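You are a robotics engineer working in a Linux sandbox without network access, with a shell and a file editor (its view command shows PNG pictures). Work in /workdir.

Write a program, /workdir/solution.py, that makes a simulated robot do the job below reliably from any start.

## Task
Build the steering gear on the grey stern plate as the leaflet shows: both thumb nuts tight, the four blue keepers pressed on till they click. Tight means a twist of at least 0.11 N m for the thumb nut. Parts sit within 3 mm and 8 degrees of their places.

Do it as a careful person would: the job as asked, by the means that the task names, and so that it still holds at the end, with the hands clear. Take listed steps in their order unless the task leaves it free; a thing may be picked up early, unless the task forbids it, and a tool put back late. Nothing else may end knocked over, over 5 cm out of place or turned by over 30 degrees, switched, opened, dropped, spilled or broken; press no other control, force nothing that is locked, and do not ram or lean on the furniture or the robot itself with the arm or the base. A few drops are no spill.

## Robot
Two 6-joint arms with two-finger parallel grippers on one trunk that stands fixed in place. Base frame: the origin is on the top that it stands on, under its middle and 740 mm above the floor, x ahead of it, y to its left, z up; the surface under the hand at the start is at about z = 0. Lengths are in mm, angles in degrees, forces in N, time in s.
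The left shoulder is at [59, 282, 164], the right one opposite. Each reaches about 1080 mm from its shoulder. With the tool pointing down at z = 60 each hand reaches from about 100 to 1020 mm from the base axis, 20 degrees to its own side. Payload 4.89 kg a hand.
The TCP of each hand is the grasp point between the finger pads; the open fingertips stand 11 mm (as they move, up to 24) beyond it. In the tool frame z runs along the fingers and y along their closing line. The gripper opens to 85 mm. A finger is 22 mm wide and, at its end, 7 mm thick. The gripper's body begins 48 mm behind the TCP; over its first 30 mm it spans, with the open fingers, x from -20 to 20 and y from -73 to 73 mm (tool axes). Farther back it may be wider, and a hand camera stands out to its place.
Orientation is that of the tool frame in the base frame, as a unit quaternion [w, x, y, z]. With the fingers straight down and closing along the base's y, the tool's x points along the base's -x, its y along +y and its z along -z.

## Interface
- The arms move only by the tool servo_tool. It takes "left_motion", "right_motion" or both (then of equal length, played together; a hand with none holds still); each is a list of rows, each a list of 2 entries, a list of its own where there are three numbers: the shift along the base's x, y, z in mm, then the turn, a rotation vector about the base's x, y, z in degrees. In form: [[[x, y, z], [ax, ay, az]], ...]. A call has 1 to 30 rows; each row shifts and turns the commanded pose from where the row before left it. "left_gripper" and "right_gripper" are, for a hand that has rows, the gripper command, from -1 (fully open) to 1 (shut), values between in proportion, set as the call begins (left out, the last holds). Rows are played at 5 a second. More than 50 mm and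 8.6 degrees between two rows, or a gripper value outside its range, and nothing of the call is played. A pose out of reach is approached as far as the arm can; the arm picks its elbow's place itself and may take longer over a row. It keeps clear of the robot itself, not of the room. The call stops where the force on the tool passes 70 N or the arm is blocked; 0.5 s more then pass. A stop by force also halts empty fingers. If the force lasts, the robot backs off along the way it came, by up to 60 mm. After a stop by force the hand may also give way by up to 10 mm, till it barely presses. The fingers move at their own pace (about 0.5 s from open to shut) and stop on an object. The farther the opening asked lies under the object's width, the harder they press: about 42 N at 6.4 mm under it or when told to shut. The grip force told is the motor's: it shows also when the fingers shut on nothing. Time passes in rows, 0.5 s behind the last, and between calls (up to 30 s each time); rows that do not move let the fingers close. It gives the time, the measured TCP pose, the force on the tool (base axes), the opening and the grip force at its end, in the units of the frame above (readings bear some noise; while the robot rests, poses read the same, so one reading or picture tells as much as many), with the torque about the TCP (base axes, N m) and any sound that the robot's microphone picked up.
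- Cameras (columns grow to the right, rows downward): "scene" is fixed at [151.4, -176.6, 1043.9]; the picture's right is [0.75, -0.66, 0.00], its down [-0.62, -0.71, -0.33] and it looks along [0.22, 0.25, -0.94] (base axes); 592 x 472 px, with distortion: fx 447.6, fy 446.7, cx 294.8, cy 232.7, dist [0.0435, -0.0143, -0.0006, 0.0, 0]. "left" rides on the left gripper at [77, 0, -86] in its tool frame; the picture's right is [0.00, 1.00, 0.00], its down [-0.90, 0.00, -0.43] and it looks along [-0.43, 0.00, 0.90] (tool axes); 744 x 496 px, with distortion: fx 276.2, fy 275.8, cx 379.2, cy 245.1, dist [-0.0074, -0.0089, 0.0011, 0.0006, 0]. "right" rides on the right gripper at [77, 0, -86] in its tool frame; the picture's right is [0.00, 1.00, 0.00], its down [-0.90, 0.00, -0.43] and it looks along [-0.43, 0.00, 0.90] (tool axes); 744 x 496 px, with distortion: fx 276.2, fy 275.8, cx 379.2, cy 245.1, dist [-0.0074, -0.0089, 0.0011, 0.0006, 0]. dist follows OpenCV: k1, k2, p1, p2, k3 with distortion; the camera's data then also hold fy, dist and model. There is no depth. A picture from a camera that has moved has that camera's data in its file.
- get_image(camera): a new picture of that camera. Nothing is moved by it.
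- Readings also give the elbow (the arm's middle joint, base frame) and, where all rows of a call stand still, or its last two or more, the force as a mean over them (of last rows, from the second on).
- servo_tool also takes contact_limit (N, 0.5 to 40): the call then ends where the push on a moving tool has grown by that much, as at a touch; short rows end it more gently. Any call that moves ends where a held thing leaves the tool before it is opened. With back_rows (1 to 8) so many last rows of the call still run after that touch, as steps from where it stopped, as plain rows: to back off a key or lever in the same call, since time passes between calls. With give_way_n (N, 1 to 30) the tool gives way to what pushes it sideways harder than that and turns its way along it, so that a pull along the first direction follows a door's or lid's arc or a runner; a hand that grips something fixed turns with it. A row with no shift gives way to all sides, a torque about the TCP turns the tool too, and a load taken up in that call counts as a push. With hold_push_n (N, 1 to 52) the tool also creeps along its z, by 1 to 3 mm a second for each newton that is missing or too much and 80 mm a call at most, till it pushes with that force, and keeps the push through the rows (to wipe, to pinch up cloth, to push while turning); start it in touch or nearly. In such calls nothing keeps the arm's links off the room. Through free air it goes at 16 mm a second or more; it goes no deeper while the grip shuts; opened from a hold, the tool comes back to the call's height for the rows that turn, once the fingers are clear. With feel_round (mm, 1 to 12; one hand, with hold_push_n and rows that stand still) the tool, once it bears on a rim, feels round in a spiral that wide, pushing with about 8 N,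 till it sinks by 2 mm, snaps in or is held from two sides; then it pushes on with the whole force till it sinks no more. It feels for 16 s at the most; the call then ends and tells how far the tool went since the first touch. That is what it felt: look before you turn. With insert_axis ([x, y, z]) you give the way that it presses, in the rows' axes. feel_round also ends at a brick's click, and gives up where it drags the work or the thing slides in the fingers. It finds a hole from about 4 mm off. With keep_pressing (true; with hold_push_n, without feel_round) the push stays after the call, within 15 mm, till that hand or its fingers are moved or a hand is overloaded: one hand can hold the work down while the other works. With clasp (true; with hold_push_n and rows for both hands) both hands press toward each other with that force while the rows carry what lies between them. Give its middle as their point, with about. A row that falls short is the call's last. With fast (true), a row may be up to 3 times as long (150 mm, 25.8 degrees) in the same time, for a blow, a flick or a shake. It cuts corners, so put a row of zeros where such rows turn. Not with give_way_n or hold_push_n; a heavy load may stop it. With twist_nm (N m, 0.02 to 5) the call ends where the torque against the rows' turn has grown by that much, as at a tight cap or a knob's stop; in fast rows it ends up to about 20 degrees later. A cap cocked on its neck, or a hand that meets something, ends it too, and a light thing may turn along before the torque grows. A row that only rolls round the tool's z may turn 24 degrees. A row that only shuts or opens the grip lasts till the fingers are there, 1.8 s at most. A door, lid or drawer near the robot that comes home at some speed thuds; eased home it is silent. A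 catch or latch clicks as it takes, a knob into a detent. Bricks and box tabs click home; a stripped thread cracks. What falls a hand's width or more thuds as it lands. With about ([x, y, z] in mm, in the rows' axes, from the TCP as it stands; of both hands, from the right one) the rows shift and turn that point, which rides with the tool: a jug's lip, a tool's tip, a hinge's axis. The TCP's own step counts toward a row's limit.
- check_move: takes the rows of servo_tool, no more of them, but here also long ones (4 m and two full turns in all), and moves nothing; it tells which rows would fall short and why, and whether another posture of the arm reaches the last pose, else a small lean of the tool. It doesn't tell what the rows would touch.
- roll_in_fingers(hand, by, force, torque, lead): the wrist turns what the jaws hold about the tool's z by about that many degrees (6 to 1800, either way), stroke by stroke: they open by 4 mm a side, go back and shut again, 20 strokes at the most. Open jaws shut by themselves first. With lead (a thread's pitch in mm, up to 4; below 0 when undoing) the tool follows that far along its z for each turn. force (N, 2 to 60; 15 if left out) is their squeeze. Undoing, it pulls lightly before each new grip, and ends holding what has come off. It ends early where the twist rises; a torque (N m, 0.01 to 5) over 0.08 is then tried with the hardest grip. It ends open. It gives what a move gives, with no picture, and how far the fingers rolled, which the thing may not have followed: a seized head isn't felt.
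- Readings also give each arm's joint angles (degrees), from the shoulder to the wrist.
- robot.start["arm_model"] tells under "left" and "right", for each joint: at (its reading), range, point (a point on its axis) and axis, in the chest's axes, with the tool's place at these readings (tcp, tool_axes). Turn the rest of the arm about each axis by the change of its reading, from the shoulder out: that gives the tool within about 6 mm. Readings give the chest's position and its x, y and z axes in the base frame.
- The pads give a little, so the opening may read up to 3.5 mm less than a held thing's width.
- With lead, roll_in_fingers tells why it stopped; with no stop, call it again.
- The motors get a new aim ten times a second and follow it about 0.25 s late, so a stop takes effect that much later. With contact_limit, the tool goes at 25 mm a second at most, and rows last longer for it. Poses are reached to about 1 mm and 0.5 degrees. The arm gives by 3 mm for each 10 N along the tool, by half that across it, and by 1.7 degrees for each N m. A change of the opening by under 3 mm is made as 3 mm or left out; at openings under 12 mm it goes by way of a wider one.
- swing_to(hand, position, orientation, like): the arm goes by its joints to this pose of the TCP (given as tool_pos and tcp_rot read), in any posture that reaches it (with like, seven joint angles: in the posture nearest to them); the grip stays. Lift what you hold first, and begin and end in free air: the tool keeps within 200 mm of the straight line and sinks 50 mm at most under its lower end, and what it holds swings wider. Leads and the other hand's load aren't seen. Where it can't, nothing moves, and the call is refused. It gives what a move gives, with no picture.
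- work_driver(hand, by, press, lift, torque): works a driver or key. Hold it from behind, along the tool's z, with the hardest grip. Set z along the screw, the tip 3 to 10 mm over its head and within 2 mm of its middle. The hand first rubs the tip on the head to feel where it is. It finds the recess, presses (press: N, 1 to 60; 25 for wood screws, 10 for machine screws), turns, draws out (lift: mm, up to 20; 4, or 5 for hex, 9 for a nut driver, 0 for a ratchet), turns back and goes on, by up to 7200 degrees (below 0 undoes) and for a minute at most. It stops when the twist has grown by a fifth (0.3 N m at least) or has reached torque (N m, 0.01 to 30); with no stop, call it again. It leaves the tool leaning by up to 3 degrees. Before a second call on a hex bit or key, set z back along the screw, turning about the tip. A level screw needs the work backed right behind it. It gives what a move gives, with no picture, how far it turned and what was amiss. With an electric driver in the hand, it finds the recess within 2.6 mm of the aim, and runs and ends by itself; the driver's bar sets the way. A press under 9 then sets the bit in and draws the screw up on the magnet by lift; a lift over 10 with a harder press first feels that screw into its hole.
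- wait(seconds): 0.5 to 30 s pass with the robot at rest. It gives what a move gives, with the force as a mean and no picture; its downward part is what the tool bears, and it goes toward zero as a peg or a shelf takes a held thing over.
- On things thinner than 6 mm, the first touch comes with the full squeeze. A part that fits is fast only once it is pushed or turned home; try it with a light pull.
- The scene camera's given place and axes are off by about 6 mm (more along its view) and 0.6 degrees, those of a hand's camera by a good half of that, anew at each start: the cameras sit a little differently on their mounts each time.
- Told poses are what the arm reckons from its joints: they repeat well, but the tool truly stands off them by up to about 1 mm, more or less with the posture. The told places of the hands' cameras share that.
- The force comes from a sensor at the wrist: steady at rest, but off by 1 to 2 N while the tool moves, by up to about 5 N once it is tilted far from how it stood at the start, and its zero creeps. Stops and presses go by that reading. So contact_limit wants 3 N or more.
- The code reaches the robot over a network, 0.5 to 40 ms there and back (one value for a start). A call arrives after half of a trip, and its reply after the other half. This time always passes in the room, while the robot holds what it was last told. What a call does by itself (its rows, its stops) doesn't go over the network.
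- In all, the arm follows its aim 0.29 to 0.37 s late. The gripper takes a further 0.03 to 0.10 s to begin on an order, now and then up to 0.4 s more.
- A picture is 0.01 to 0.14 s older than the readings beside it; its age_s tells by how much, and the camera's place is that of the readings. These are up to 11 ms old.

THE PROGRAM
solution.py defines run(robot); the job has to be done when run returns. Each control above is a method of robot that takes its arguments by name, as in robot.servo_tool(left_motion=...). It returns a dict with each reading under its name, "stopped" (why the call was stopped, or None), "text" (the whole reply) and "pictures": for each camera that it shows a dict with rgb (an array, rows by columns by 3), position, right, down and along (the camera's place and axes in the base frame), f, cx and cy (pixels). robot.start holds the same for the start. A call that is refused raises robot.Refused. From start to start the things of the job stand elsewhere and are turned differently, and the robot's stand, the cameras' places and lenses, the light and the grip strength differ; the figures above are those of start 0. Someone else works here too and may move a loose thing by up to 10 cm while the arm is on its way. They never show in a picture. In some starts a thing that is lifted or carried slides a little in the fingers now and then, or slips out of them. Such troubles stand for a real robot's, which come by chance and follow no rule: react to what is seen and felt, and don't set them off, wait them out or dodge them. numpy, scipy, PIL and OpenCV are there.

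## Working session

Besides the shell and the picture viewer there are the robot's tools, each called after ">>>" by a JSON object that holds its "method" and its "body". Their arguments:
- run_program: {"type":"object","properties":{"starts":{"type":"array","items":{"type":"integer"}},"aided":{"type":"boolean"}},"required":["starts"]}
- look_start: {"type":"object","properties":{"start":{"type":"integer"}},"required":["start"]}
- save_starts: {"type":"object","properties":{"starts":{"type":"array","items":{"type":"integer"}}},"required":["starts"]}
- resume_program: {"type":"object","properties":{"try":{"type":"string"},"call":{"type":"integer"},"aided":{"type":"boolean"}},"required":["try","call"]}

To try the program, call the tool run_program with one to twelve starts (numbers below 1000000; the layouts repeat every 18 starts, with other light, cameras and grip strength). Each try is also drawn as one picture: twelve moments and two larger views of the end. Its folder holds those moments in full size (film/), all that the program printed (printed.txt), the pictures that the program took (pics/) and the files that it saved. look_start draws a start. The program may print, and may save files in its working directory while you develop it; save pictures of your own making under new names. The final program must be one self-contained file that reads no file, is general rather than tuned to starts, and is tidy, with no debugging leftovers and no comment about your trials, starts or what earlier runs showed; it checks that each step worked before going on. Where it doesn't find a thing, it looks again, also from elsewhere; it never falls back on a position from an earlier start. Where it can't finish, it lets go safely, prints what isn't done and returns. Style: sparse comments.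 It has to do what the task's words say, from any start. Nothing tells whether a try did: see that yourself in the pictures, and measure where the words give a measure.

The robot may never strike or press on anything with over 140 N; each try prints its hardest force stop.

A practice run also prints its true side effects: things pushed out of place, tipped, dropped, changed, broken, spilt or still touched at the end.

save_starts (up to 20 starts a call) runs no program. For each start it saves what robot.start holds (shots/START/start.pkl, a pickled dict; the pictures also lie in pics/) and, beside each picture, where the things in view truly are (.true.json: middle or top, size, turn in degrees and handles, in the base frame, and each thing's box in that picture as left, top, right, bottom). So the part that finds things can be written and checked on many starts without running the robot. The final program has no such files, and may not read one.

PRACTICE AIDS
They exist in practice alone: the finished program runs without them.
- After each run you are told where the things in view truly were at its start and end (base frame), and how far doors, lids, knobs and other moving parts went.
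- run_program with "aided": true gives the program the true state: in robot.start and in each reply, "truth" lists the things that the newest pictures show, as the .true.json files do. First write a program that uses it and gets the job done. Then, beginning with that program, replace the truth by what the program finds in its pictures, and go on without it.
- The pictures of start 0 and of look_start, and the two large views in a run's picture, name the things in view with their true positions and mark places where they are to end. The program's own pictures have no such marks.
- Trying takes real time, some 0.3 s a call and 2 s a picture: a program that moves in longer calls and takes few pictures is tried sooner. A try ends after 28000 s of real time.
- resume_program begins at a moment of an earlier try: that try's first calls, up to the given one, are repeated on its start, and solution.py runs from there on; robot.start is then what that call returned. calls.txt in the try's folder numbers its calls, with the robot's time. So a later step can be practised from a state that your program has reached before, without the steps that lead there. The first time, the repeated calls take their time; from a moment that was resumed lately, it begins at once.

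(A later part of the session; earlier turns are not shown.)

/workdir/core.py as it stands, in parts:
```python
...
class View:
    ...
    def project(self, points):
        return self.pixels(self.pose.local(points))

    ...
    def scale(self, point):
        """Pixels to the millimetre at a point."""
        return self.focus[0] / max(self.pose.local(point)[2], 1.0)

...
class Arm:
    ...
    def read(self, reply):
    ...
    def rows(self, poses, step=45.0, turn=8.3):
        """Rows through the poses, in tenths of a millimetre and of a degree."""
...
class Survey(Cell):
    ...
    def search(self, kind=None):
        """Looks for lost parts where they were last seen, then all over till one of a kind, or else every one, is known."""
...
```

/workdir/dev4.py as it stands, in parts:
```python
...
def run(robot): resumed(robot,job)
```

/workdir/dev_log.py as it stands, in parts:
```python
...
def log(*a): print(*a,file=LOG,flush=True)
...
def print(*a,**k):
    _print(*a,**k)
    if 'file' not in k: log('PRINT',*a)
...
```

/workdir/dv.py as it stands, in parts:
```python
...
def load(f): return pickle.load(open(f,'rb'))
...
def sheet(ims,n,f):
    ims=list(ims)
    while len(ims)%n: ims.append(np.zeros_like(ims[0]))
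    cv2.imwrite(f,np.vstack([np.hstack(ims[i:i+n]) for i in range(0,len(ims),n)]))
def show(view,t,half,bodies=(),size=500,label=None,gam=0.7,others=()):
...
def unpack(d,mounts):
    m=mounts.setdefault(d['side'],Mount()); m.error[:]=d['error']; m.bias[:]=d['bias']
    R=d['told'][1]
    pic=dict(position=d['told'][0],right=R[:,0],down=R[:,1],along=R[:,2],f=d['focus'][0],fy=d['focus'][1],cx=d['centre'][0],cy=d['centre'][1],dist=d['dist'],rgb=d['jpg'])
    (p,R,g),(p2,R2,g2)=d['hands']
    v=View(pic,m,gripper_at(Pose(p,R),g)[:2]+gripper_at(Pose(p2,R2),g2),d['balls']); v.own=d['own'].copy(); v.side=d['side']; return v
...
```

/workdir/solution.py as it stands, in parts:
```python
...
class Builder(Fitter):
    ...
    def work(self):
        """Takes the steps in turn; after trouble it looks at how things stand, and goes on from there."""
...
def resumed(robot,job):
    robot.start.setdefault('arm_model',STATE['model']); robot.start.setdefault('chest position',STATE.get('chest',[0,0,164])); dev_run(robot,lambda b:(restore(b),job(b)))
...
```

```bash
cd /workdir && export OMP_NUM_THREADS=1 && cat dv.py | head -60; ls runs/031_start61 runs/031_start61/pics
```

```text
# development helpers on top of core
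from core import *
import pickle,glob,json,time
np.set_printoptions(precision=2,suppress=True,linewidth=200)
def load(f): return pickle.load(open(f,'rb'))
def mkview(pic,mount,gap=85.3):
    v=View(pic,mount); v.blockers=gripper_at(v.told@CAMERA.inv(),gap)[:2]; return v
def sheet(ims,n,f):
    ims=list(ims)
    while len(ims)%n: ims.append(np.zeros_like(ims[0]))
    cv2.imwrite(f,np.vstack([np.hstack(ims[i:i+n]) for i in range(0,len(ims),n)]))
def show(view,t,half,bodies=(),size=500,label=None,gam=0.7,others=()):
    u=view.project(np.array(t,float)); h=half*view.scale(np.array(t,float)); s=size/(2*h)
    M=np.array([[s,0,size/2-u[0]*s],[0,s,size/2-u[1]*s]])
    im=cv2.warpAffine(view.rgb[...,::-1],M,(size,size),flags=cv2.INTER_CUBIC)
    im=np.ascontiguousarray((255*(im/255.)**gam).astype(np.uint8))
    for b in bodies:
        _,uv,_=view.outline(b,[o for o in list(bodies)+list(others) if o is not b])
        for q in uv@M[:,:2].T+M[:,2]: cv2.circle(im,tuple(int(round(x*16)) for x in q),14,(255,0,255),-1,cv2.LINE_AA,4)
    if label: cv2.putText(im,label,(5,20),0,0.6,(0,0,255),2)
    return im
def whole(view,bodies=(),k=1,label=None,gam=0.7):
    im=cv2.resize(view.rgb[...,::-1],None,fx=k,fy=k,interpolation=cv2.INTER_CUBIC)
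    im=np.ascontiguousarray((255*(im/255.)**gam).astype(np.uint8))
    for b in bodies:
        _,uv,_=view.outline(b,[o for o in bodies if o is not b])
        for q in (uv+0.5)*k-0.5: cv2.circle(im,tuple(int(round(x*16)) for x in q),8,(255,0,255),-1,cv2.LINE_AA,4)
    if label: cv2.putText(im,label,(5,20),0,0.6,(0,0,255),2)
    return im
def tri(pairs):
    A=np.zeros((3,3));b=np.zeros(3)
    for v,u in pairs:
        d=v.rays([u])[0]; M=np.eye(3)-np.outer(d,d); A+=M; b+=M@v.pose.p
    return np.linalg.solve(A,b)
def unpack(d,mounts):
    m=mounts.setdefault(d['side'],Mount()); m.error[:]=d['error']; m.bias[:]=d['bias']
    R=d['told'][1]
    pic=dict(position=d['told'][0],right=R[:,0],down=R[:,1],along=R[:,2],f=d['focus'][0],fy=d['focus'][1],cx=d['centre'][0],cy=d['centre'][1],dist=d['dist'],rgb=d['jpg'])
    (p,R,g),(p2,R2,g2)=d['hands']
    v=View(pic,m,gripper_at(Pose(p,R),g)[:2]+gripper_at(Pose(p2,R2),g2),d['balls']); v.own=d['own'].copy(); v.side=d['side']; return v
SURV={int(f.split('start')[1].split('/')[0])%18:f for f in sorted(glob.glob('/workdir/runs/0[01][019]_start*/survey.pkl'))}
def survey(L):
    d=load(SURV[L]); M={}
    out={k:[unpack(x,M) for x in d[k]] for k in ('over','cal','sweep')}
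    out['plate']=P=Pose(*d['plate']); lf=Body(LEAFLET_FACE,Pose(d['leaflet'][0]*(1,1,0)+(0,0,5),rot(Z,heading(d['leaflet'][1][:,0]))@rot(Y,-LEAFLET_SLOPE)))
    fit(out['over']+out['sweep'],[(lf,spreads(8,8,0.5,0.1,0.1,2))],reach=14,cameras=False); out['leaflet']=lf.pose
    out['fixtures']=[Body(PLATE,P,'plate'),Body(STANDS,P,'stands'),Body(RACK,P,'rack'),Body(LEAFLET,out['leaflet'],'leaflet'),Body(Shape([(-70,45,-45,45,100,215)],[(0,0,53,0,100),(60,420,92,0,60),(60,-420,92,0,60)],step=20),Pose(),'trunk')]
    for side,m in M.items(): m.grey=plate_grey([v for v in out['cal'] if v.side==side],out['fixtures'][0])
    return out
NAMES={'steering servo':'servo','rudder bush':'bush','servo horn':'horn','thumb nut':'nut','link keeper':'keeper','red tiller':'red tiller','green tiller':'green tiller','tie bar':'tie bar','drag link':'drag link'}
def truth(L):
    seen={}
    for f in glob.glob(f'/workdir/shots/{L}/pics/*.true.json'):
        for t in json.load(open(f))['things']:
            if t['name'] in NAMES: seen[(t['name'],tuple(t['centre']))]=dict(t,kind=NAMES[t['name']])
    return list(seen.values())
ALLSH=dict(SHAPES,plate=PLATE,stands=STANDS,rack=RACK,leaflet=LEAFLET,trunk=TRUNK)
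def rec(run,name,when='after'):
    d=load(f'/workdir/runs/{run}/{name}.pkl'); M={}
    vs=[unpack(x,M) for x in d['views']]
runs/031_start61:
calls.txt
film
film.png
log.txt
pics
printed.txt
solution.py
v1.pkl
v2.pkl
v3.pkl
v4.pkl
v5.pkl
v6.pkl

runs/031_start61/pics:
299_scene.json
299_scene.png
303_right.json
303_right.png
307_right.json
307_right.png
311_right.json
311_right.png
318_right.json
318_right.png
322_right.json
322_right.png
326_right.json
326_right.png
```

```bash
cd /workdir && export OMP_NUM_THREADS=1 && cat > t43.py <<'E'
from dv import *
ims=[]
for n in (1,2,3,4,5,6):
    v=unpack(load(f'runs/031_start61/v{n}.pkl'),{})
    t=np.array([295.,50,95])
    im=show(v,t,130,size=500)
    u=v.project(t); h=130*v.scale(t); s=500/(2*h)
    for b in np.array([[311,64,120,44],[332,78,120,44],[289,48,120,44],[245,17,120,44]],float):
        c=(v.project(b[:3])-u)*s+250; r=b[3]*v.scale(b[:3])*s
        cv2.circle(im,(int(c[0]),int(c[1])),int(r),(255,0,255),1)
    ims.append(im)
sheet(ims,3,'v/a.png')
E
python3 t43.py | tail
```

```text
(no output)
```

View /workdir/v/a.png

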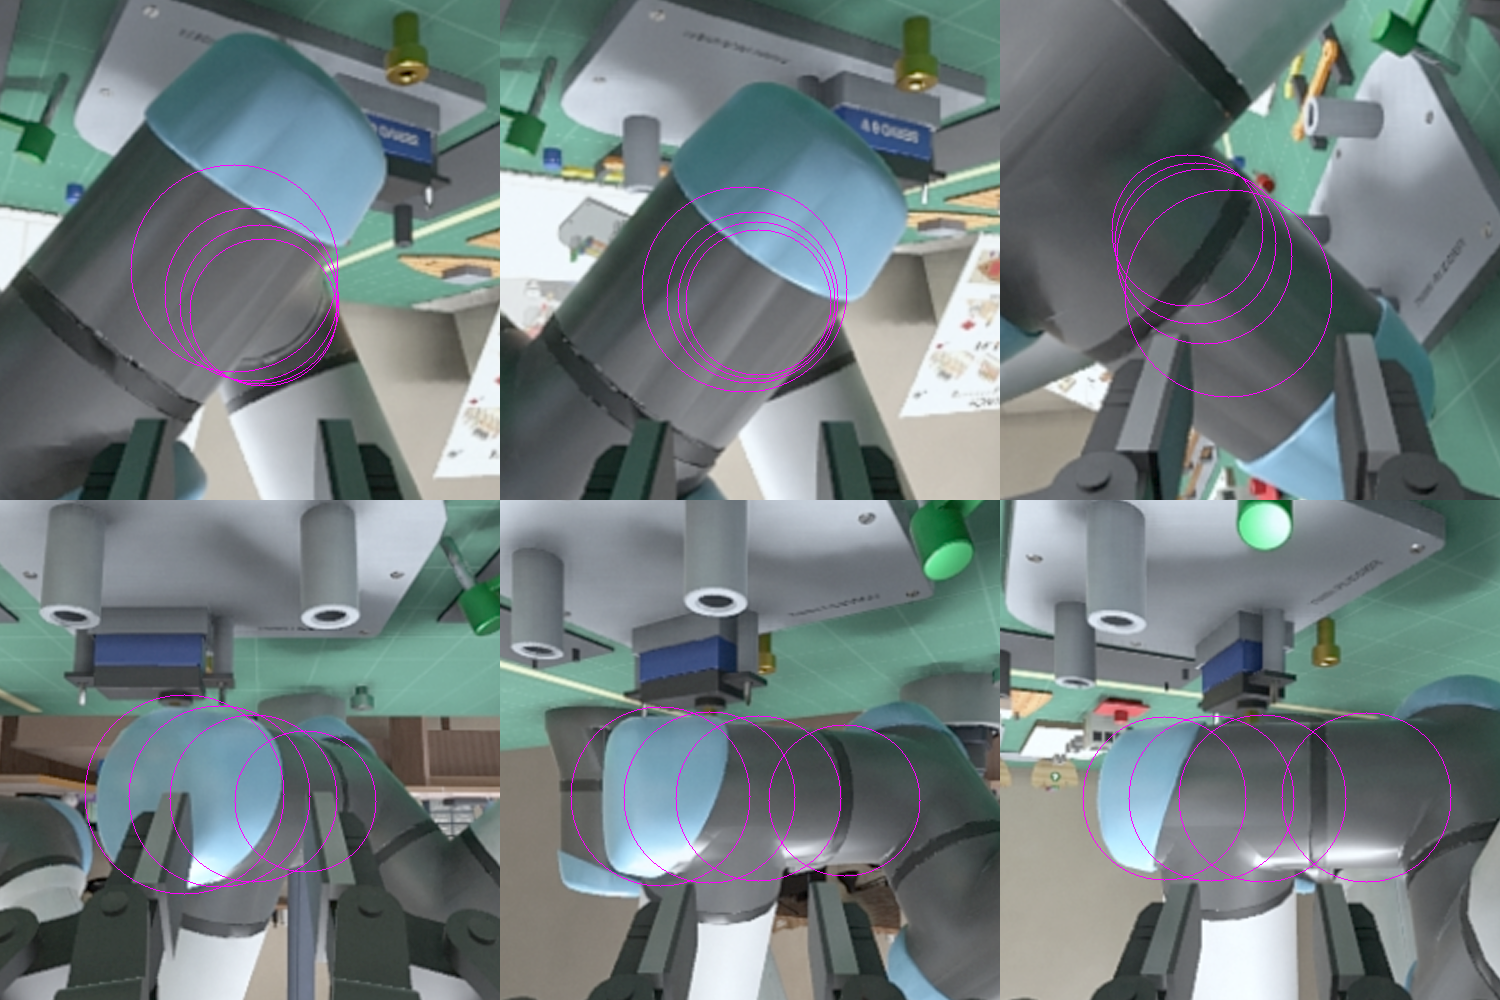

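```bash
cd /workdir && sed -n '1043,1368p' runs/030_start61/log.txt | grep "PICK\|REVIEW" | sed -E 's/(REVIEW r[0-9]+ [0-9]).*(red [^g]*gre[^h]*).*/\1 \2/' | cut -c1-200; for s in 50 51 52 53 57 58 59 63; do echo $s $(sed -n '/centre the linkage/,$p' runs/030_start$s/log.txt | grep "REVIEW" | sed -E 's/.*gre [0-9.]+ \[[^]]*\] (y[^ ]*) (t[^ ]*).*/\1\2/'); done;  sed -n '1075,1105p' runs/030_start61/log.txt | sed -E "s/ (left|right) joints allow a turn about the tool's z of: \[[^]]*\]//g; s/hardest.*//" | cut -c1-200
```

```text
REVIEW r98 4 red 0.81 [-0.9 49.6 63.8] y-1.1 t1.1 gre 0.81 [ -1.2 -50.2  63.9] y0.2 t3.1 
REVIEW r101 4 red 0.81 [-1.  49.6 63.5] y-0.5 t0.8 gre 0.82 [ -1.3 -50.3  63.9] y-1.2 t3.2 
REVIEW r104 4 red 0.81 [-0.9 49.8 63.5] y0.2 t0.3 gre 0.82 [ -1.3 -50.4  63.9] y0.3 t3.8 
REVIEW r107 4 red 0.81 [-1.  49.7 63.4] y1.3 t0.8 gre 0.82 [ -1.4 -51.   63.9] y-0.2 t4.4 
REVIEW r110 4 red 0.80 [-0.8 49.6 63.5] y-0.6 t0.8 gre 0.82 [ -1.1 -51.   63.9] y-1.8 t3.5 
REVIEW r113 4 red 0.81 [-1.  49.6 63.4] y-0.7 t0.7 gre 0.82 [ -1.1 -50.8  64. ] y-2.0 t3.8 
REVIEW r116 4 red 0.82 [-0.9 49.7 63.5] y-0.9 t0.7 gre 0.81 [ -0.8 -50.8  63.9] y-1.7 t3.1 
REVIEW r119 4 red 0.82 [-1.  49.6 63.6] y-1.1 t0.7 gre 0.82 [ -1.1 -50.7  64. ] y-1.9 t3.6 
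REVIEW r122 4 red 0.82 [-0.8 49.6 63.4] y-1.3 t1.0 gre 0.81 [ -1.  -50.8  63.9] y-1.7 t3.6 
REVIEW r125 4 red 0.84 [-1.1 49.8 63.3] y-0.7 t0.1 gre 0.81 [ -1.  -50.8  63.8] y-1.5 t2.8 
REVIEW r128 4 red 0.81 [-0.9 49.5 63.6] y-1.3 t0.7 gre 0.81 [ -1.1 -50.8  64. ] y-1.7 t3.7 
REVIEW r131 4 red 0.81 [-1.  49.6 63.5] y-1.2 t0.6 gre 0.82 [ -0.9 -50.6  63.9] y-1.8 t3.5 
50 y0.1t3.9 y-0.2t0.7
51 y-0.7t3.6 y-1.2t3.8 y-0.6t3.3 y-0.9t1.1
52 y-0.8t3.3 y-0.7t4.1 y-1.2t3.3 y-1.0t4.1 y-0.3t1.6
53 y-0.2t2.9 y-0.3t2.7 y-0.6t2.6 y-0.0t2.5 y-0.1t3.3 y0.2t3.2 y0.5t0.9
57 y-0.3t3.7 y-0.7t2.8 y-0.1t3.5 y-0.0t1.0
58 y0.7t3.1 y0.0t1.3
59 y-2.0t2.8 y0.4t2.9 y0.3t2.9 y1.0t3.1 y0.7t3.8 y0.6t2.4 y0.7t4.0 y0.9t2.7 y0.7t2.7 y0.3t1.8
63 y0.2t3.5 y-0.9t4.2 y-1.2t1.1
#1302 1850s l serv glide<follow p[-50.61   1.01 166.67] F[ 0.5  0.  -1.2] T[-0.03  0.03  0.02] g24.9/0.0  
#1303 1851s l wait look_from<look_round p[-50.71   1.01 166.47] F[ 0.5  0.  -1.2] T[-0.02  0.03  0.02] g24.9/0.1  
#1306 1855s l serv glide<follow p[-51.31  -1.59 166.46] F[-0.1  0.2 -1.1] T[ 0.03 -0.05  0.03] g24.9/0.0  
#1307 1856s l wait look_from<look_round p[-51.11  -1.59 166.56] F[-0.2  0.3 -1.1] T[ 0.01 -0.07  0.03] g24.9/0.0  
#1310 1862s l serv glide<follow p[-47.91  -1.28 164.86] F[ 0.2 -0.2 -0.5] T[0.04 0.06 0.01] g24.9/0.0  
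#1311 1864s l serv glide<follow p[-47.41  -1.19 166.75] F[ 0.5 -0.4 -0.6] T[0.05 0.1  0.  ] g24.9/0.0  
#1312 1865s l wait look_from<look_round p[-47.11  -1.29 166.45] F[ 0.4 -0.2 -0.4] T[0.04 0.09 0.01] g24.9/0.0  
REVIEW r101 4 ser 0.77 [-99.2  40.3  11.8] nut 0.78 [-99.8  -1.1  52. ] nut 0.75 [-100.2   81.4   51.6] bus 0.73 [-0.6 49.7 36.9] bus 0.68 [ -0.4 -50.4  36. ] red 0.81 [-1.  49.6 63.5] y-0.5 t0.8 gre 
#1314 1870s l serv grip<take p[-47.11  -1.29 166.45] F[ 0.4 -0.3 -0.3] T[0.06 0.08 0.  ] g24.9/0.1  
#1316 1876s l serv glide<follow p[ -7.4  -51.35 180.56] F[ 0.  -0.1 -0.4] T[0.01 0.01 0.06] g24.9/0.1  
#1317 1877s l serv glide<take p[ -7.5  -51.35 180.57] F[-0.1  0.2 -0.5] T[-0.03 -0.02  0.05] g24.9/0.0  
#1318 1878s l wait take<straighten p[ -7.5  -51.35 180.57] F[ 0.   0.1 -0.4] T[-0.02  0.    0.06] g24.9/0.0  
CONFIRM
#1320 1880s l serv glide<take p[ -4.22 -51.43 122.96] F[ 0.7  0.1 -0.2] T[0.   0.08 0.06] g24.9/0.0  
#1321 1880s l wait take<straighten p[ -4.32 -51.43 123.06] F[ 0.6 -0.1 -0.4] T[0.03 0.06 0.06] g24.9/0.1  
CONFIRM
#1323 1882s l serv glide<take p[ -4.23 -51.42 118.16] F[ 0.4  0.1 -0.5] T[-0.01  0.03  0.05] g24.9/0.1  
#1324 1884s l serv feel<take p[ -3.27 -51.36  95.16] F[ 0.6 -0.1  0. ] T[0.01 0.08 0.06] g24.9/0.1  
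#1325 1885s l serv feel<take p[ -3.08 -51.46  90.96] F[ 1.  -0.2 -0.1] T[0.04 0.15 0.05] g24.9/0.0  
#1326 1886s l serv grip<take p[ -2.78 -50.56  91.16] F[2.  2.7 0.5] T[0.1  0.03 0.04] g16.0/27.9  
#1327 1888s l serv straighten<centre p[ -0.18 -49.35  91.55] F[-4.2  1.8 -1.1] T[0.08 0.24 0.03] g16.0/27.9  
#1328 1889s l serv feel<straighten p[  0.12 -49.65  90.85] F[-2.5  2.3 -0.1] T[0.08 0.1  0.04] g16.0/28.2 stopped in row 5 (left hand): TOUCH 
#1329 1890s l serv straighten<centre p[  0.21 -49.55  90.75] F[-0.4  0.3 -0.4] T[0.02 0.02 0.05] g16.0/27.5  
#1330 1891s l serv grip<release p[  0.21 -49.55  90.75] F[ 0.3  0.1 -0.6] T[0.01 0.02 0.05] g24.9/0.1  
#1331 1892s l serv release<straighten p[  0.04 -49.68 103.05] F[ 0.5  0.  -1.3] T[-0.01  0.06  0.03] g24.9/0.0  
#1332 1893s l serv release<straighten p[ -0.71 -50.33 126.05] F[ 0.7 -0.3 -1.3] T[0.05 0.09 0.03] g24.9/0.0  
#1334 1898s l serv glide<follow p[-47.91   1.11 166.76] F[ 1.4 -0.4 -0.5] T[ 0.04  0.2  -0.03] g24.9/0.1  
#1335 1899s l wait look_from<look_round p[-47.91   1.01 166.76] F[ 1.4 -0.3 -0.3] T[ 0.03  0.2  -0.03] g24.9/0.0  
#1338 1902s l serv glide<follow p[-51.01   1.11 167.07] F[ 0.9  0.  -1.6] T[-0.04  0.05  0.01] g24.9/0.0  
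#1339 1903s l wait look_from<look_round p[-51.21   1.01 166.87] F[ 0.8 -0.1 -1.3] T[-0.03  0.06  0.02] g24.9/0.1  
#1342 1907s l serv glide<follow p[-51.3   -1.99 166.66] F[ 0.   0.  -1.3] T[ 0.03 -0.04  0.03] g24.9/0.1  
```

```bash
cd /workdir && cat > t44.py <<'E'
import re,sys,glob
import numpy as np
np.set_printoptions(precision=1,suppress=True,linewidth=250)
def v(s): return np.array(s.split(),float)
for f in sorted(sum((glob.glob(f'runs/{r}_start*/log.txt') for r in sys.argv[1:]),[])):
    L=open(f).read().split('\n'); 
    i0=[i for i,l in enumerate(L) if 'centre the linkage' in l]
    if not i0: continue
    prev=None; rows=[]
    for l in L[i0[0]:]:
        m=re.search(r'^#\d+ \d+s (.) \w+ (grip<take|straighten<centre|feel<straighten|grip<release) p\[([^]]*)\] F\[([^]]*)\] T\[([^]]*)\] g([\d.]+)',l)
        if m and float(m[6])<20 : rows.append((m[1],v(m[3]),v(m[4]),v(m[5]),'TOUCH' in l))
        if l.startswith('REVIEW'):
            g=re.search(r'bus [\d.]+ \[([^]]*)\] bus [\d.]+ \[([^]]*)\].*gre [\d.]+ \[([^]]*)\] y(\S+) t(\S+)',l)
            if len(rows)>=4 and rows[0][1][1]<0:
                a,b,c,d=rows[:4]
                print(f[5:16],a[0],'t',prev,'->',g[5],'OK' if float(g[5])<2.2 else '  ','p0',a[1]-(0,-50,90),'F',b[2],'Ty%.2f'%b[3][1],'|',c[2],'Ty%.2f'%c[3][1],'|',d[1]-(0,-50,90),d[2],'Ty%.2f Tx%.2f'%(d[3][1]-a[3][1]*0,d[3][0]),'gre',v(g[3])-(0,-50,64))
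            prev=g[5]; rows=[]
E
python3 t44.py 030 | cut -c1-230
```

```text
030_start50 l t 3.9 -> 0.7 OK p0 [-2.9 -2.   1.1] F [-4.4 -2.1 -0.2] Ty0.10 | [-4.9 -1.8  2.3] Ty0.10 | [ 1.1 -0.1  0.7] [-1.9 -1.8 -0.2] Ty-0.02 Tx0.14 gre [ 0.3 -0.2 -0.3]
030_start51 r t 3.6 -> 3.8    p0 [-2.9 -1.1  1.8] F [-2.5  0.  -0.5] Ty0.05 | [-1.3 -0.6 -0.8] Ty0.02 | [ 1.2 -0.1  1.6] [-0.8 -0.8 -0.9] Ty0.03 Tx0.12 gre [-1.2 -0.7  0. ]
030_start51 r t 3.8 -> 3.3    p0 [-2.6 -1.4  2.3] F [-2.6 -0.3 -1.6] Ty0.10 | [-0.3 -0.9 -0.8] Ty-0.01 | [1.3 0.1 1.6] [ 0.  -1.  -0.8] Ty-0.01 Tx0.21 gre [-0.8 -0.5  0. ]
030_start51 r t 3.3 -> 1.1 OK p0 [-2.7 -1.1  1.8] F [-4.1 -0.5 -0.7] Ty0.09 | [-1.5 -1.3 -0.6] Ty-0.02 | [ 0.4 -0.3  1.1] [-1.2 -1.3 -0.7] Ty-0.04 Tx0.23 gre [ 0.1 -0.4 -0.3]
030_start52 r t 3.3 -> 4.1    p0 [-2.5  0.2  2.1] F [-3.6  2.4  0.2] Ty0.15 | [-0.1  0.8  0.7] Ty0.04 | [0.7 0.4 1.8] [-0.1  0.6  0.3] Ty0.04 Tx-0.10 gre [-1.2 -0.4  0.1]
030_start52 r t 4.1 -> 3.3    p0 [-3.1 -1.1  2.4] F [-2.5  2.2  0.7] Ty0.13 | [-0.2  1.1  0.9] Ty-0.02 | [0.5 0.6 1.6] [-0.2  0.8  0.7] Ty-0.05 Tx-0.09 gre [-0.6 -0.3  0.2]
030_start52 r t 3.3 -> 4.1    p0 [-1.7 -0.8  1.1] F [-2.5  2.1  0.9] Ty0.16 | [0.1 1.4 1.5] Ty0.05 | [1.1 0.5 0.8] [0.1 1.2 1.4] Ty0.02 Tx-0.13 gre [-0.8 -0.3  0.1]
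030_start52 r t 4.1 -> 1.6 OK p0 [-2.  -1.1  0.8] F [-2.9  1.3  0.7] Ty0.09 | [-0.7  0.9  1.1] Ty-0.02 | [1.1 0.2 0.5] [-0.4  0.5  1.1] Ty-0.04 Tx-0.07 gre [ 0.2 -0.4 -0.3]
030_start53 r t 2.9 -> 2.7    p0 [-2.4 -0.7  0.8] F [-4.9 -0.9 -0.7] Ty0.17 | [-0.9  0.2  0.3] Ty0.01 | [ 0.3 -0.2  0.6] [-1.1  0.3  0. ] Ty-0.06 Tx-0.08 gre [-0.9  0.  -0.1]
030_start53 r t 2.7 -> 2.6    p0 [-1.8 -1.1  0.6] F [-5.5 -1.3  0.2] Ty0.18 | [-2.9  0.7  0.6] Ty0.15 | [ 1.  -0.1  0.1] [-1.2  0.2  0.5] Ty0.07 Tx0.00 gre [-0.9  0.  -0.1]
030_start53 r t 2.6 -> 2.5    p0 [-2.  -0.5  1. ] F [-4.  -0.2 -1.2] Ty0.17 | [-0.9  0.3  0.5] Ty-0.01 | [ 0.7 -0.3  0.7] [-0.6  0.2  0. ] Ty-0.01 Tx-0.04 gre [-0.9 -0.1 -0.2]
030_start53 r t 2.5 -> 3.3    p0 [-1.9 -0.5  0.7] F [-3.4 -0.1 -0.9] Ty0.19 | [-0.3  0.3 -0.2] Ty0.05 | [ 0.5 -0.3  0.3] [-0.2  0.2  0.3] Ty0.05 Tx-0.04 gre [-1.  -0.3  0. ]
030_start53 r t 3.3 -> 3.2    p0 [-2.4 -1.1  1.2] F [-4.  -1.4 -0.9] Ty0.27 | [-0.2  0.  -0.1] Ty0.04 | [ 0.9 -0.6  0.6] [-0.1  0.1  0.2] Ty0.06 Tx-0.01 gre [-0.8 -0.4  0. ]
030_start53 r t 3.2 -> 0.9 OK p0 [-2.6 -1.1  0.9] F [-2.8 -0.8 -0.2] Ty0.22 | [-0.7 -0.2  0.4] Ty0.03 | [ 0.7 -0.5  0.5] [-0.2  0.   0.2] Ty0.04 Tx0.00 gre [ 0.3 -0.2 -0.5]
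030_start57 l t 3.7 -> 2.8    p0 [-2.7 -1.8  0.9] F [-3.5 -0.1 -0.7] Ty0.13 | [-1.2 -0.1 -1.2] Ty0.02 | [ 1.2 -0.7  0.3] [-1.1  0.1 -0.8] Ty0.02 Tx-0.05 gre [-0.7 -0.6  0. ]
030_start57 l t 2.8 -> 3.5    p0 [-2.  -1.4  0.6] F [-3.8 -0.9  0.5] Ty0.15 | [-0.9 -0.5  0.2] Ty0.03 | [ 0.9 -0.1  0.4] [-0.3 -0.2 -0.3] Ty0.04 Tx0.03 gre [-1.  -0.2  0.1]
030_start57 l t 3.5 -> 1.0 OK p0 [-3.  -1.2  0.8] F [-3.4 -0.3 -0.1] Ty0.11 | [-1.5 -0.1 -0.3] Ty0.06 | [ 0.4 -0.5  0.5] [-1.  -0.1 -0.2] Ty0.05 Tx0.01 gre [ 0.4 -0.1 -0.2]
030_start58 r t 3.1 -> 1.3 OK p0 [-1.7 -0.7  0.7] F [-3.5  1.8 -1.2] Ty0.13 | [-0.5  0.1 -1. ] Ty0.05 | [0.9 0.1 0.6] [-0.2  0.4 -0.7] Ty0.00 Tx-0.07 gre [ 0.4  0.1 -0.1]
030_start59 l t 2.8 -> 2.9    p0 [-2.1 -0.3  2.5] F [-3.6 -0.2 -0.1] Ty0.23 | [0.1 0.2 0.1] Ty0.12 | [ 1.2 -0.2  2.5] [ 0.1  0.5 -0.4] Ty0.08 Tx-0.14 gre [-1.3  0.3  0.1]
030_start59 l t 2.9 -> 2.9    p0 [-2.9 -0.7  1.9] F [-4.1 -1.1 -0.4] Ty0.17 | [-3.1  0.   1.3] Ty0.08 | [ 0.2 -0.   1.9] [-1.1 -0.3  0.2] Ty-0.03 Tx-0.06 gre [-1.3  0.2  0.2]
030_start59 l t 2.9 -> 3.1    p0 [-2.5  0.3  2. ] F [-5.  -1.  -0.3] Ty0.07 | [-1.3 -0.3  0. ] Ty-0.07 | [ 0.7 -0.2  2.5] [-1.1 -0.3 -0.1] Ty-0.11 Tx-0.04 gre [-1.4  0.   0. ]
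030_start59 l t 3.1 -> 3.8    p0 [-2.6 -0.6  2.2] F [-4.  -1.4 -1. ] Ty0.04 | [-0.8 -0.4 -0.4] Ty-0.06 | [ 0.8 -0.2  1.9] [-0.7  0.1 -0.8] Ty-0.06 Tx-0.10 gre [-1.6 -0.3  0.1]
030_start59 l t 3.8 -> 2.4    p0 [-3.  -0.9  1.9] F [-2.8 -0.4 -1.1] Ty0.06 | [-0.4 -0.3 -0.9] Ty0.00 | [ 0.8 -0.3  1.4] [-0.7  0.1 -1.2] Ty-0.07 Tx-0.09 gre [-0.6  0.1  0.2]
030_start59 l t 2.4 -> 4.0    p0 [-2.2 -0.2  3.4] F [-3.2 -2.4 -0.5] Ty0.14 | [-0.2 -1.1  0.2] Ty0.02 | [ 0.6 -0.1  3.3] [ 0.5 -0.8 -0.2] Ty0.06 Tx0.07 gre [-1.4 -0.2  0.2]
030_start59 l t 4.0 -> 2.7    p0 [-2.8 -1.   2.1] F [-3.5 -0.6 -0.4] Ty0.09 | [-1.2 -0.4 -0.7] Ty0.06 | [ 0.9 -0.3  1.4] [-0.5  0.  -1.3] Ty0.03 Tx-0.05 gre [-1.   0.3  0.1]
030_start59 l t 2.7 -> 2.7    p0 [-1.8  0.1  2.4] F [-2.6 -0.6 -1.1] Ty0.19 | [-0.4 -0.1 -1.1] Ty0.02 | [ 1.5 -0.5  1.9] [ 0.2  0.  -1.3] Ty-0.01 Tx-0.05 gre [-0.9 -0.2  0.1]
030_start59 l t 2.7 -> 1.8 OK p0 [-1.5 -0.3  2.6] F [-2.1 -0.9 -2.5] Ty0.18 | [-0.5  0.  -0.3] Ty0.11 | [1.1 0.2 2.1] [ 0.   0.5 -0.7] Ty0.07 Tx-0.13 gre [-0.3  0.7  0. ]
030_start61 l t 3.1 -> 3.2    p0 [-2.5 -0.5  1.1] F [-5.2  1.9 -0.6] Ty0.19 | [-2.8  2.5  0.2] Ty0.08 | [0.5 0.6 1. ] [-0.7  0.2 -0.7] Ty0.00 Tx-0.01 gre [-1.3 -0.3 -0.1]
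030_start61 l t 3.2 -> 3.8    p0 [-2.8 -0.6  1.2] F [-4.2  1.8 -1.1] Ty0.24 | [-2.5  2.3 -0.1] Ty0.10 | [0.2 0.5 0.8] [-0.4  0.3 -0.4] Ty0.02 Tx0.02 gre [-1.3 -0.4 -0.1]
030_start61 l t 3.8 -> 4.4    p0 [-2.8 -0.7  1.5] F [-4.5  1.5 -1.6] Ty0.19 | [-2.8  2.1  0.3] Ty0.09 | [0.8 0.6 1. ] [-1.   0.1 -0.5] Ty0.01 Tx0.08 gre [-1.4 -1.  -0.1]
030_start61 l t 4.4 -> 3.5    p0 [-3.2 -1.8  2. ] F [-4.2  0.6 -0.8] Ty0.19 | [-0.9  0.2 -0.6] Ty0.03 | [1.  0.  1.2] [-0.4  0.  -0.8] Ty0.01 Tx0.02 gre [-1.1 -1.  -0.1]
030_start61 l t 3.5 -> 3.8    p0 [-2.7 -1.3  1.8] F [-4.4  0.7 -0.9] Ty0.17 | [-0.7 -0.9 -0.6] Ty0.01 | [1.5 0.4 1.5] [-0.4 -0.9 -0.9] Ty0.01 Tx0.12 gre [-1.1 -0.8  0. ]
030_start61 l t 3.8 -> 3.1    p0 [-3.1 -1.5  2.2] F [-3.9  1.8 -1.3] Ty0.15 | [-0.9  0.2 -0.4] Ty0.01 | [0.7 0.1 1.3] [-0.4 -0.3 -0.3] Ty0.04 Tx0.07 gre [-0.8 -0.8 -0.1]
030_start61 l t 3.1 -> 3.6    p0 [-2.8 -1.   1.3] F [-3.5  0.  -0.9] Ty0.21 | [-0.4  0.1 -0.6] Ty0.09 | [0.5 0.5 0.8] [ 0.3 -0.1 -0.7] Ty0.12 Tx0.01 gre [-1.1 -0.7  0. ]
030_start61 l t 3.6 -> 3.6    p0 [-2.5 -1.5  0.5] F [-2.9  0.6 -0.5] Ty0.14 | [-0.8  0.5  0. ] Ty0.12 | [0.9 0.2 0.2] [-0.3  0.1 -0.3] Ty0.09 Tx0.06 gre [-1.  -0.8 -0.1]
030_start61 l t 3.6 -> 2.8    p0 [-2.4 -1.   1. ] F [-5.1  2.3 -0.3] Ty0.17 | [-3.2  2.4  1.2] Ty0.14 | [ 1.3  0.5 -0. ] [-0.4  0.2 -0.8] Ty0.05 Tx0.02 gre [-1.  -0.8 -0.2]
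030_start61 l t 2.8 -> 3.7    p0 [-2.2 -1.4  2.2] F [-4.5  1.4 -1.4] Ty0.18 | [-1.3 -0.1 -0.3] Ty-0.01 | [1.1 0.1 1.8] [-0.6 -0.1 -0.3] Ty0.00 Tx0.01 gre [-1.1 -0.8  0. ]
030_start61 l t 3.7 -> 3.5    p0 [-3.3 -1.3  1.3] F [-4.1 -0.1 -2.1] Ty0.14 | [-3.2  2.2 -0.1] Ty0.14 | [0.4 0.4 0.8] [-0.5 -0.1 -0.4] Ty0.03 Tx0.04 gre [-0.9 -0.6 -0.1]
030_start63 l t 3.5 -> 4.2    p0 [-3.8 -1.4  2.2] F [-3.7  1.8 -0.5] Ty0.23 | [-3.3  2.8  0.1] Ty0.12 | [ 0.6 -0.1  1.6] [-0.5  0.7 -0.4] Ty0.09 Tx-0.08 gre [-1.4 -0.9  0. ]
030_start63 l t 4.2 -> 1.1 OK p0 [-3.6 -1.7  1. ] F [-4.   1.7 -0.3] Ty0.20 | [-4.3  3.5  2.9] Ty0.14 | [0.4 0.2 0.2] [-0.6  0.7 -0.2] Ty0.05 Tx-0.05 gre [-0.1 -0.7 -0.4]
```

```bash
cd /workdir && cat dev4.py; for r in 027 028 029; do for d in runs/${r}_start*; do echo $d; tail -c 2600 $d/printed.txt | cut -c1-150; done; done; for r in 027 028; do python3 - <<E
import glob
s=open(glob.glob('runs/${r}_start*/solution.py')[0]).read()
i=s.rfind("def run(robot): resumed(robot,lambda b:b.work())")
print(s[i:][:3500])
E
done
```

```text
def trial(b,shift,left,down=4,keep=False,reset=False):
    seat=next(s for s in b.seats if s.kind=='green tiller')
    part,(below,point)=seat.part,seat.on[0]
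    goal=(below.pose(b.plate.pose)@Pose(point)).shifted(seat.at)@Pose(X*shift,rot(Y,-left))
    b.costs={}; plan=b.plan(part,goal,(0,),12,b.things(part))
    arm=plan.arm; b.take(part,plan); t0=angle(part.pose.R[:,2],Z)
    turn=rotvec(goal.R@part.pose.R.T)
    poses=[part.pose.turned(spin(turn*share)).shifted((goal.p+Z-part.pose.p)*share) for share in (0.25,0.5,0.75,1)]
    r0=arm.rest(); arm.move(*[pose@arm.grasp.inv() for pose in poses],turn=2); r1=arm.rest()
    arm.move(arm.aim.shifted(-Z*2),step=0.7); r2=arm.rest()
    for _ in range(3):
        miss=down-(r2[arm.side+'_force'][2]-r0[arm.side+'_force'][2])
        if miss<1.5: break
        arm.move(arm.aim.shifted(-Z*miss/3.4),step=0.7); r2=arm.rest()
    if not keep: arm.move(arm.at)
    b.release(arm); b.review()
    d=lambda r:(np.subtract(r[arm.side+'_force'],r0[arm.side+'_force']).round(1).tolist(),np.subtract(r[arm.side+'_torque'],r0[arm.side+'_torque']).round(2).tolist())
    t=angle(part.pose.R[:,2],Z)
    log('TRIAL','reset' if reset else '',shift,left,down,keep,arm.side,'close',(goal@plan.tool).R[:2,1].round(1),f'{t0:.1f}',d(r1),d(r2),'->',rel(part.pose.p),round(t,1),'keeper',rel(b.seats[-2].part.pose.p))
    return t
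def stroke(b,off,push,slope,run):
    seat=next(s for s in b.seats if s.kind=='green tiller'); part=seat.part
    away=unit(part.pose.R[:,0]*(1,1,0)); t0=angle(part.pose.R[:,2],Z); b.costs={}
    point=part.pose(Z*18)+off*away; opts=[]
    for arm,azimuth,lean in itertools.product(b.arms,range(0,360,20),(15,25)):
        pose=prod(point,azimuth,lean); cost=b.strain(arm,pose)+(lean/100)**2+abs(pose.R[:,0]@away)*0.3
        if cost<np.inf and min(leeway(body,b.things(part,b.seats[0].part),5) for body in gripper_at(pose,0))>2: opts.append((cost,arm,pose))
    _,arm,pose=min(opts,key=lambda o:o[0]); pose=pose.shifted(Z*3)
    arm.grip(0); b.make_way(arm,[backed(pose,50),pose],25); b.travel(arm,backed(pose,50)); arm.glide(backed(pose,12),pose,step=10)
    arm.rest(); zero=arm.force; arm.feel(-Z*8,0.7,3); p0=arm.at.p
    for _ in range(2): arm.bear(zero,-Z*push)
    arm.move(arm.aim.shifted(away*run),step=0.8); arm.rest(); f=(arm.force-zero).round(1); p1=arm.at.p
    up=push/3.4+2
    arm.move(arm.aim.shifted(Z*up+away*up*slope),step=0.3)
    arm.move(arm.aim.shifted(Z*4),step=2); arm.move(backed(arm.aim,45),step=15)
    b.review(); t=angle(part.pose.R[:,2],Z)
    log('TRIAL stroke',off,push,slope,run,arm.side,f'{t0:.1f}',f,(p1-p0).round(1),'->',rel(part.pose.p),round(t,1),'keeper',rel(b.seats[-2].part.pose.p))
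    return t
def job(b):
    b.review()
    for args in [(0,8,0.3,3),(-3,8,0.3,3),(3,8,0.3,2),(0,4,0.5,3),(-3,4,0.5,4),(0,8,0,3),(0,8,0.3,3),(-3,8,0.3,3),(3,8,0.3,2),(0,4,0.5,3),(-3,4,0.5,4),(0,8,0,3)]:
        if stroke(b,*args)<2.3: trial(b,-1.5,3.5,2,reset=True)
def run(robot): resumed(robot,job)
runs/027_start14
Not done: the linkage isn't centred
calls 648 time 3560.9 cpu 86
runs/028_start14
Not done: the linkage isn't centred
calls 611 time 3479.6 cpu 63
runs/029_start14
Not done: the linkage isn't centred
calls 569 time 3478.2 cpu 64
def run(robot): resumed(robot,lambda b:b.work())


def trial(b,shift,left,down=4,keep=False,reset=False):
    seat=next(s for s in b.seats if s.kind=='green tiller')
    part,(below,point)=seat.part,seat.on[0]
    goal=(below.pose(b.plate.pose)@Pose(point)).shifted(seat.at)@Pose(X*shift,rot(Y,-left))
    b.costs={}; plan=b.plan(part,goal,(0,),12,b.things(part))
    arm=plan.arm; b.take(part,plan); t0=angle(part.pose.R[:,2],Z)
    turn=rotvec(goal.R@part.pose.R.T)
    poses=[part.pose.turned(spin(turn*share)).shifted((goal.p+Z-part.pose.p)*share) for share in (0.25,0.5,0.75,1)]
    r0=arm.rest(); arm.move(*[pose@arm.grasp.inv() for pose in poses],turn=2); r1=arm.rest()
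    arm.feel(-Z*3,0.7,down); r2=arm.rest()
    if not keep: arm.move(arm.at)
    b.release(arm); b.review()
    d=lambda r:(np.subtract(r[arm.side+'_force'],r0[arm.side+'_force']).round(1).tolist(),np.subtract(r[arm.side+'_torque'],r0[arm.side+'_torque']).round(2).tolist())
    t=angle(part.pose.R[:,2],Z)
    log('TRIAL','reset' if reset else '',shift,left,down,keep,arm.side,'close',(goal@plan.tool).R[:2,1].round(1),f'{t0:.1f}',d(r1),d(r2),'->',rel(part.pose.p),round(t,1),'keeper',rel(b.seats[-2].part.pose.p))
    return t
def job(b):
    b.review()
    for args in [(2.2,1.0),(2.2,1.7),(1.5,1.0),(3.0,1.5),(2.2,0.5),(2.2,1.0,4,True),(1.5,1.7),(3.0,2.2),(2.2,1.0),(2.2,1.7),(1.5,1.0),(3.0,1.5)]:
        if trial(b,*args)<2.3: trial(b,-1.5,3.5,reset=True)
def run(robot): resumed(robot,job)

def run(robot): resumed(robot,lambda b:b.work())


def trial(b,shift,left,down=4,keep=False,reset=False):
    seat=next(s for s in b.seats if s.kind=='green tiller')
    part,(below,point)=seat.part,seat.on[0]
    goal=(below.pose(b.plate.pose)@Pose(point)).shifted(seat.at)@Pose(X*shift,rot(Y,-left))
    b.costs={}; plan=b.plan(part,goal,(0,),12,b.things(part))
    arm=plan.arm; b.take(part,plan); t0=angle(part.pose.R[:,2],Z)
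    turn=rotvec(goal.R@part.pose.R.T)
    poses=[part.pose.turned(spin(turn*share)).shifted((goal.p+Z-part.pose.p)*share) for share in (0.25,0.5,0.75,1)]
    r0=arm.rest(); arm.move(*[pose@arm.grasp.inv() for pose in poses],turn=2); r1=arm.rest()
    arm.move(arm.aim.shifted(-Z*2),step=0.7); r2=arm.rest()
    for _ in range(3):
        miss=down-(r2[arm.side+'_force'][2]-r0[arm.side+'_force'][2])
        if miss<1.5: break
        arm.move(arm.aim.shifted(-Z*miss/3.4),step=0.7); r2=arm.rest()
    if not keep: arm.move(arm.at)
    b.release(arm); b.review()
    d=lambda r:(np.subtract(r[arm.side+'_force'],r0[arm.side+'_force']).round(1).tolist(),np.subtract(r[arm.side+'_torque'],r0[arm.side+'_torque']).round(2).tolist())
    t=angle(part.pose.R[:,2],Z)
    log('TRIAL','reset' if reset else '',shift,left,down,keep,arm.side,'close',(goal@plan.tool).R[:2,1].round(1),f'{t0:.1f}',d(r1),d(r2),'->',rel(part.pose.p),round(t,1),'keeper',rel(b.seats[-2].part.pose.p))
    return t
def job(b):
    b.review()
    for args in [(2.2,1.0,8),(2.2,1.0,8,True),(2.2,0,8),(2.2,1.7,8),(3.0,1.5,8,True),(2.2,0,8,True),(2.2,1.0,8),(2.2,1.0,8,True),(2.2,0,8),(2.2,1.7,8),(3.0,1.5,8,True),(2.2,0,8,True)]:
        if trial(b,*args)<2.3: trial(b,-1.5,3.5,reset=True)
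def run(robot): resumed(robot,job)
```

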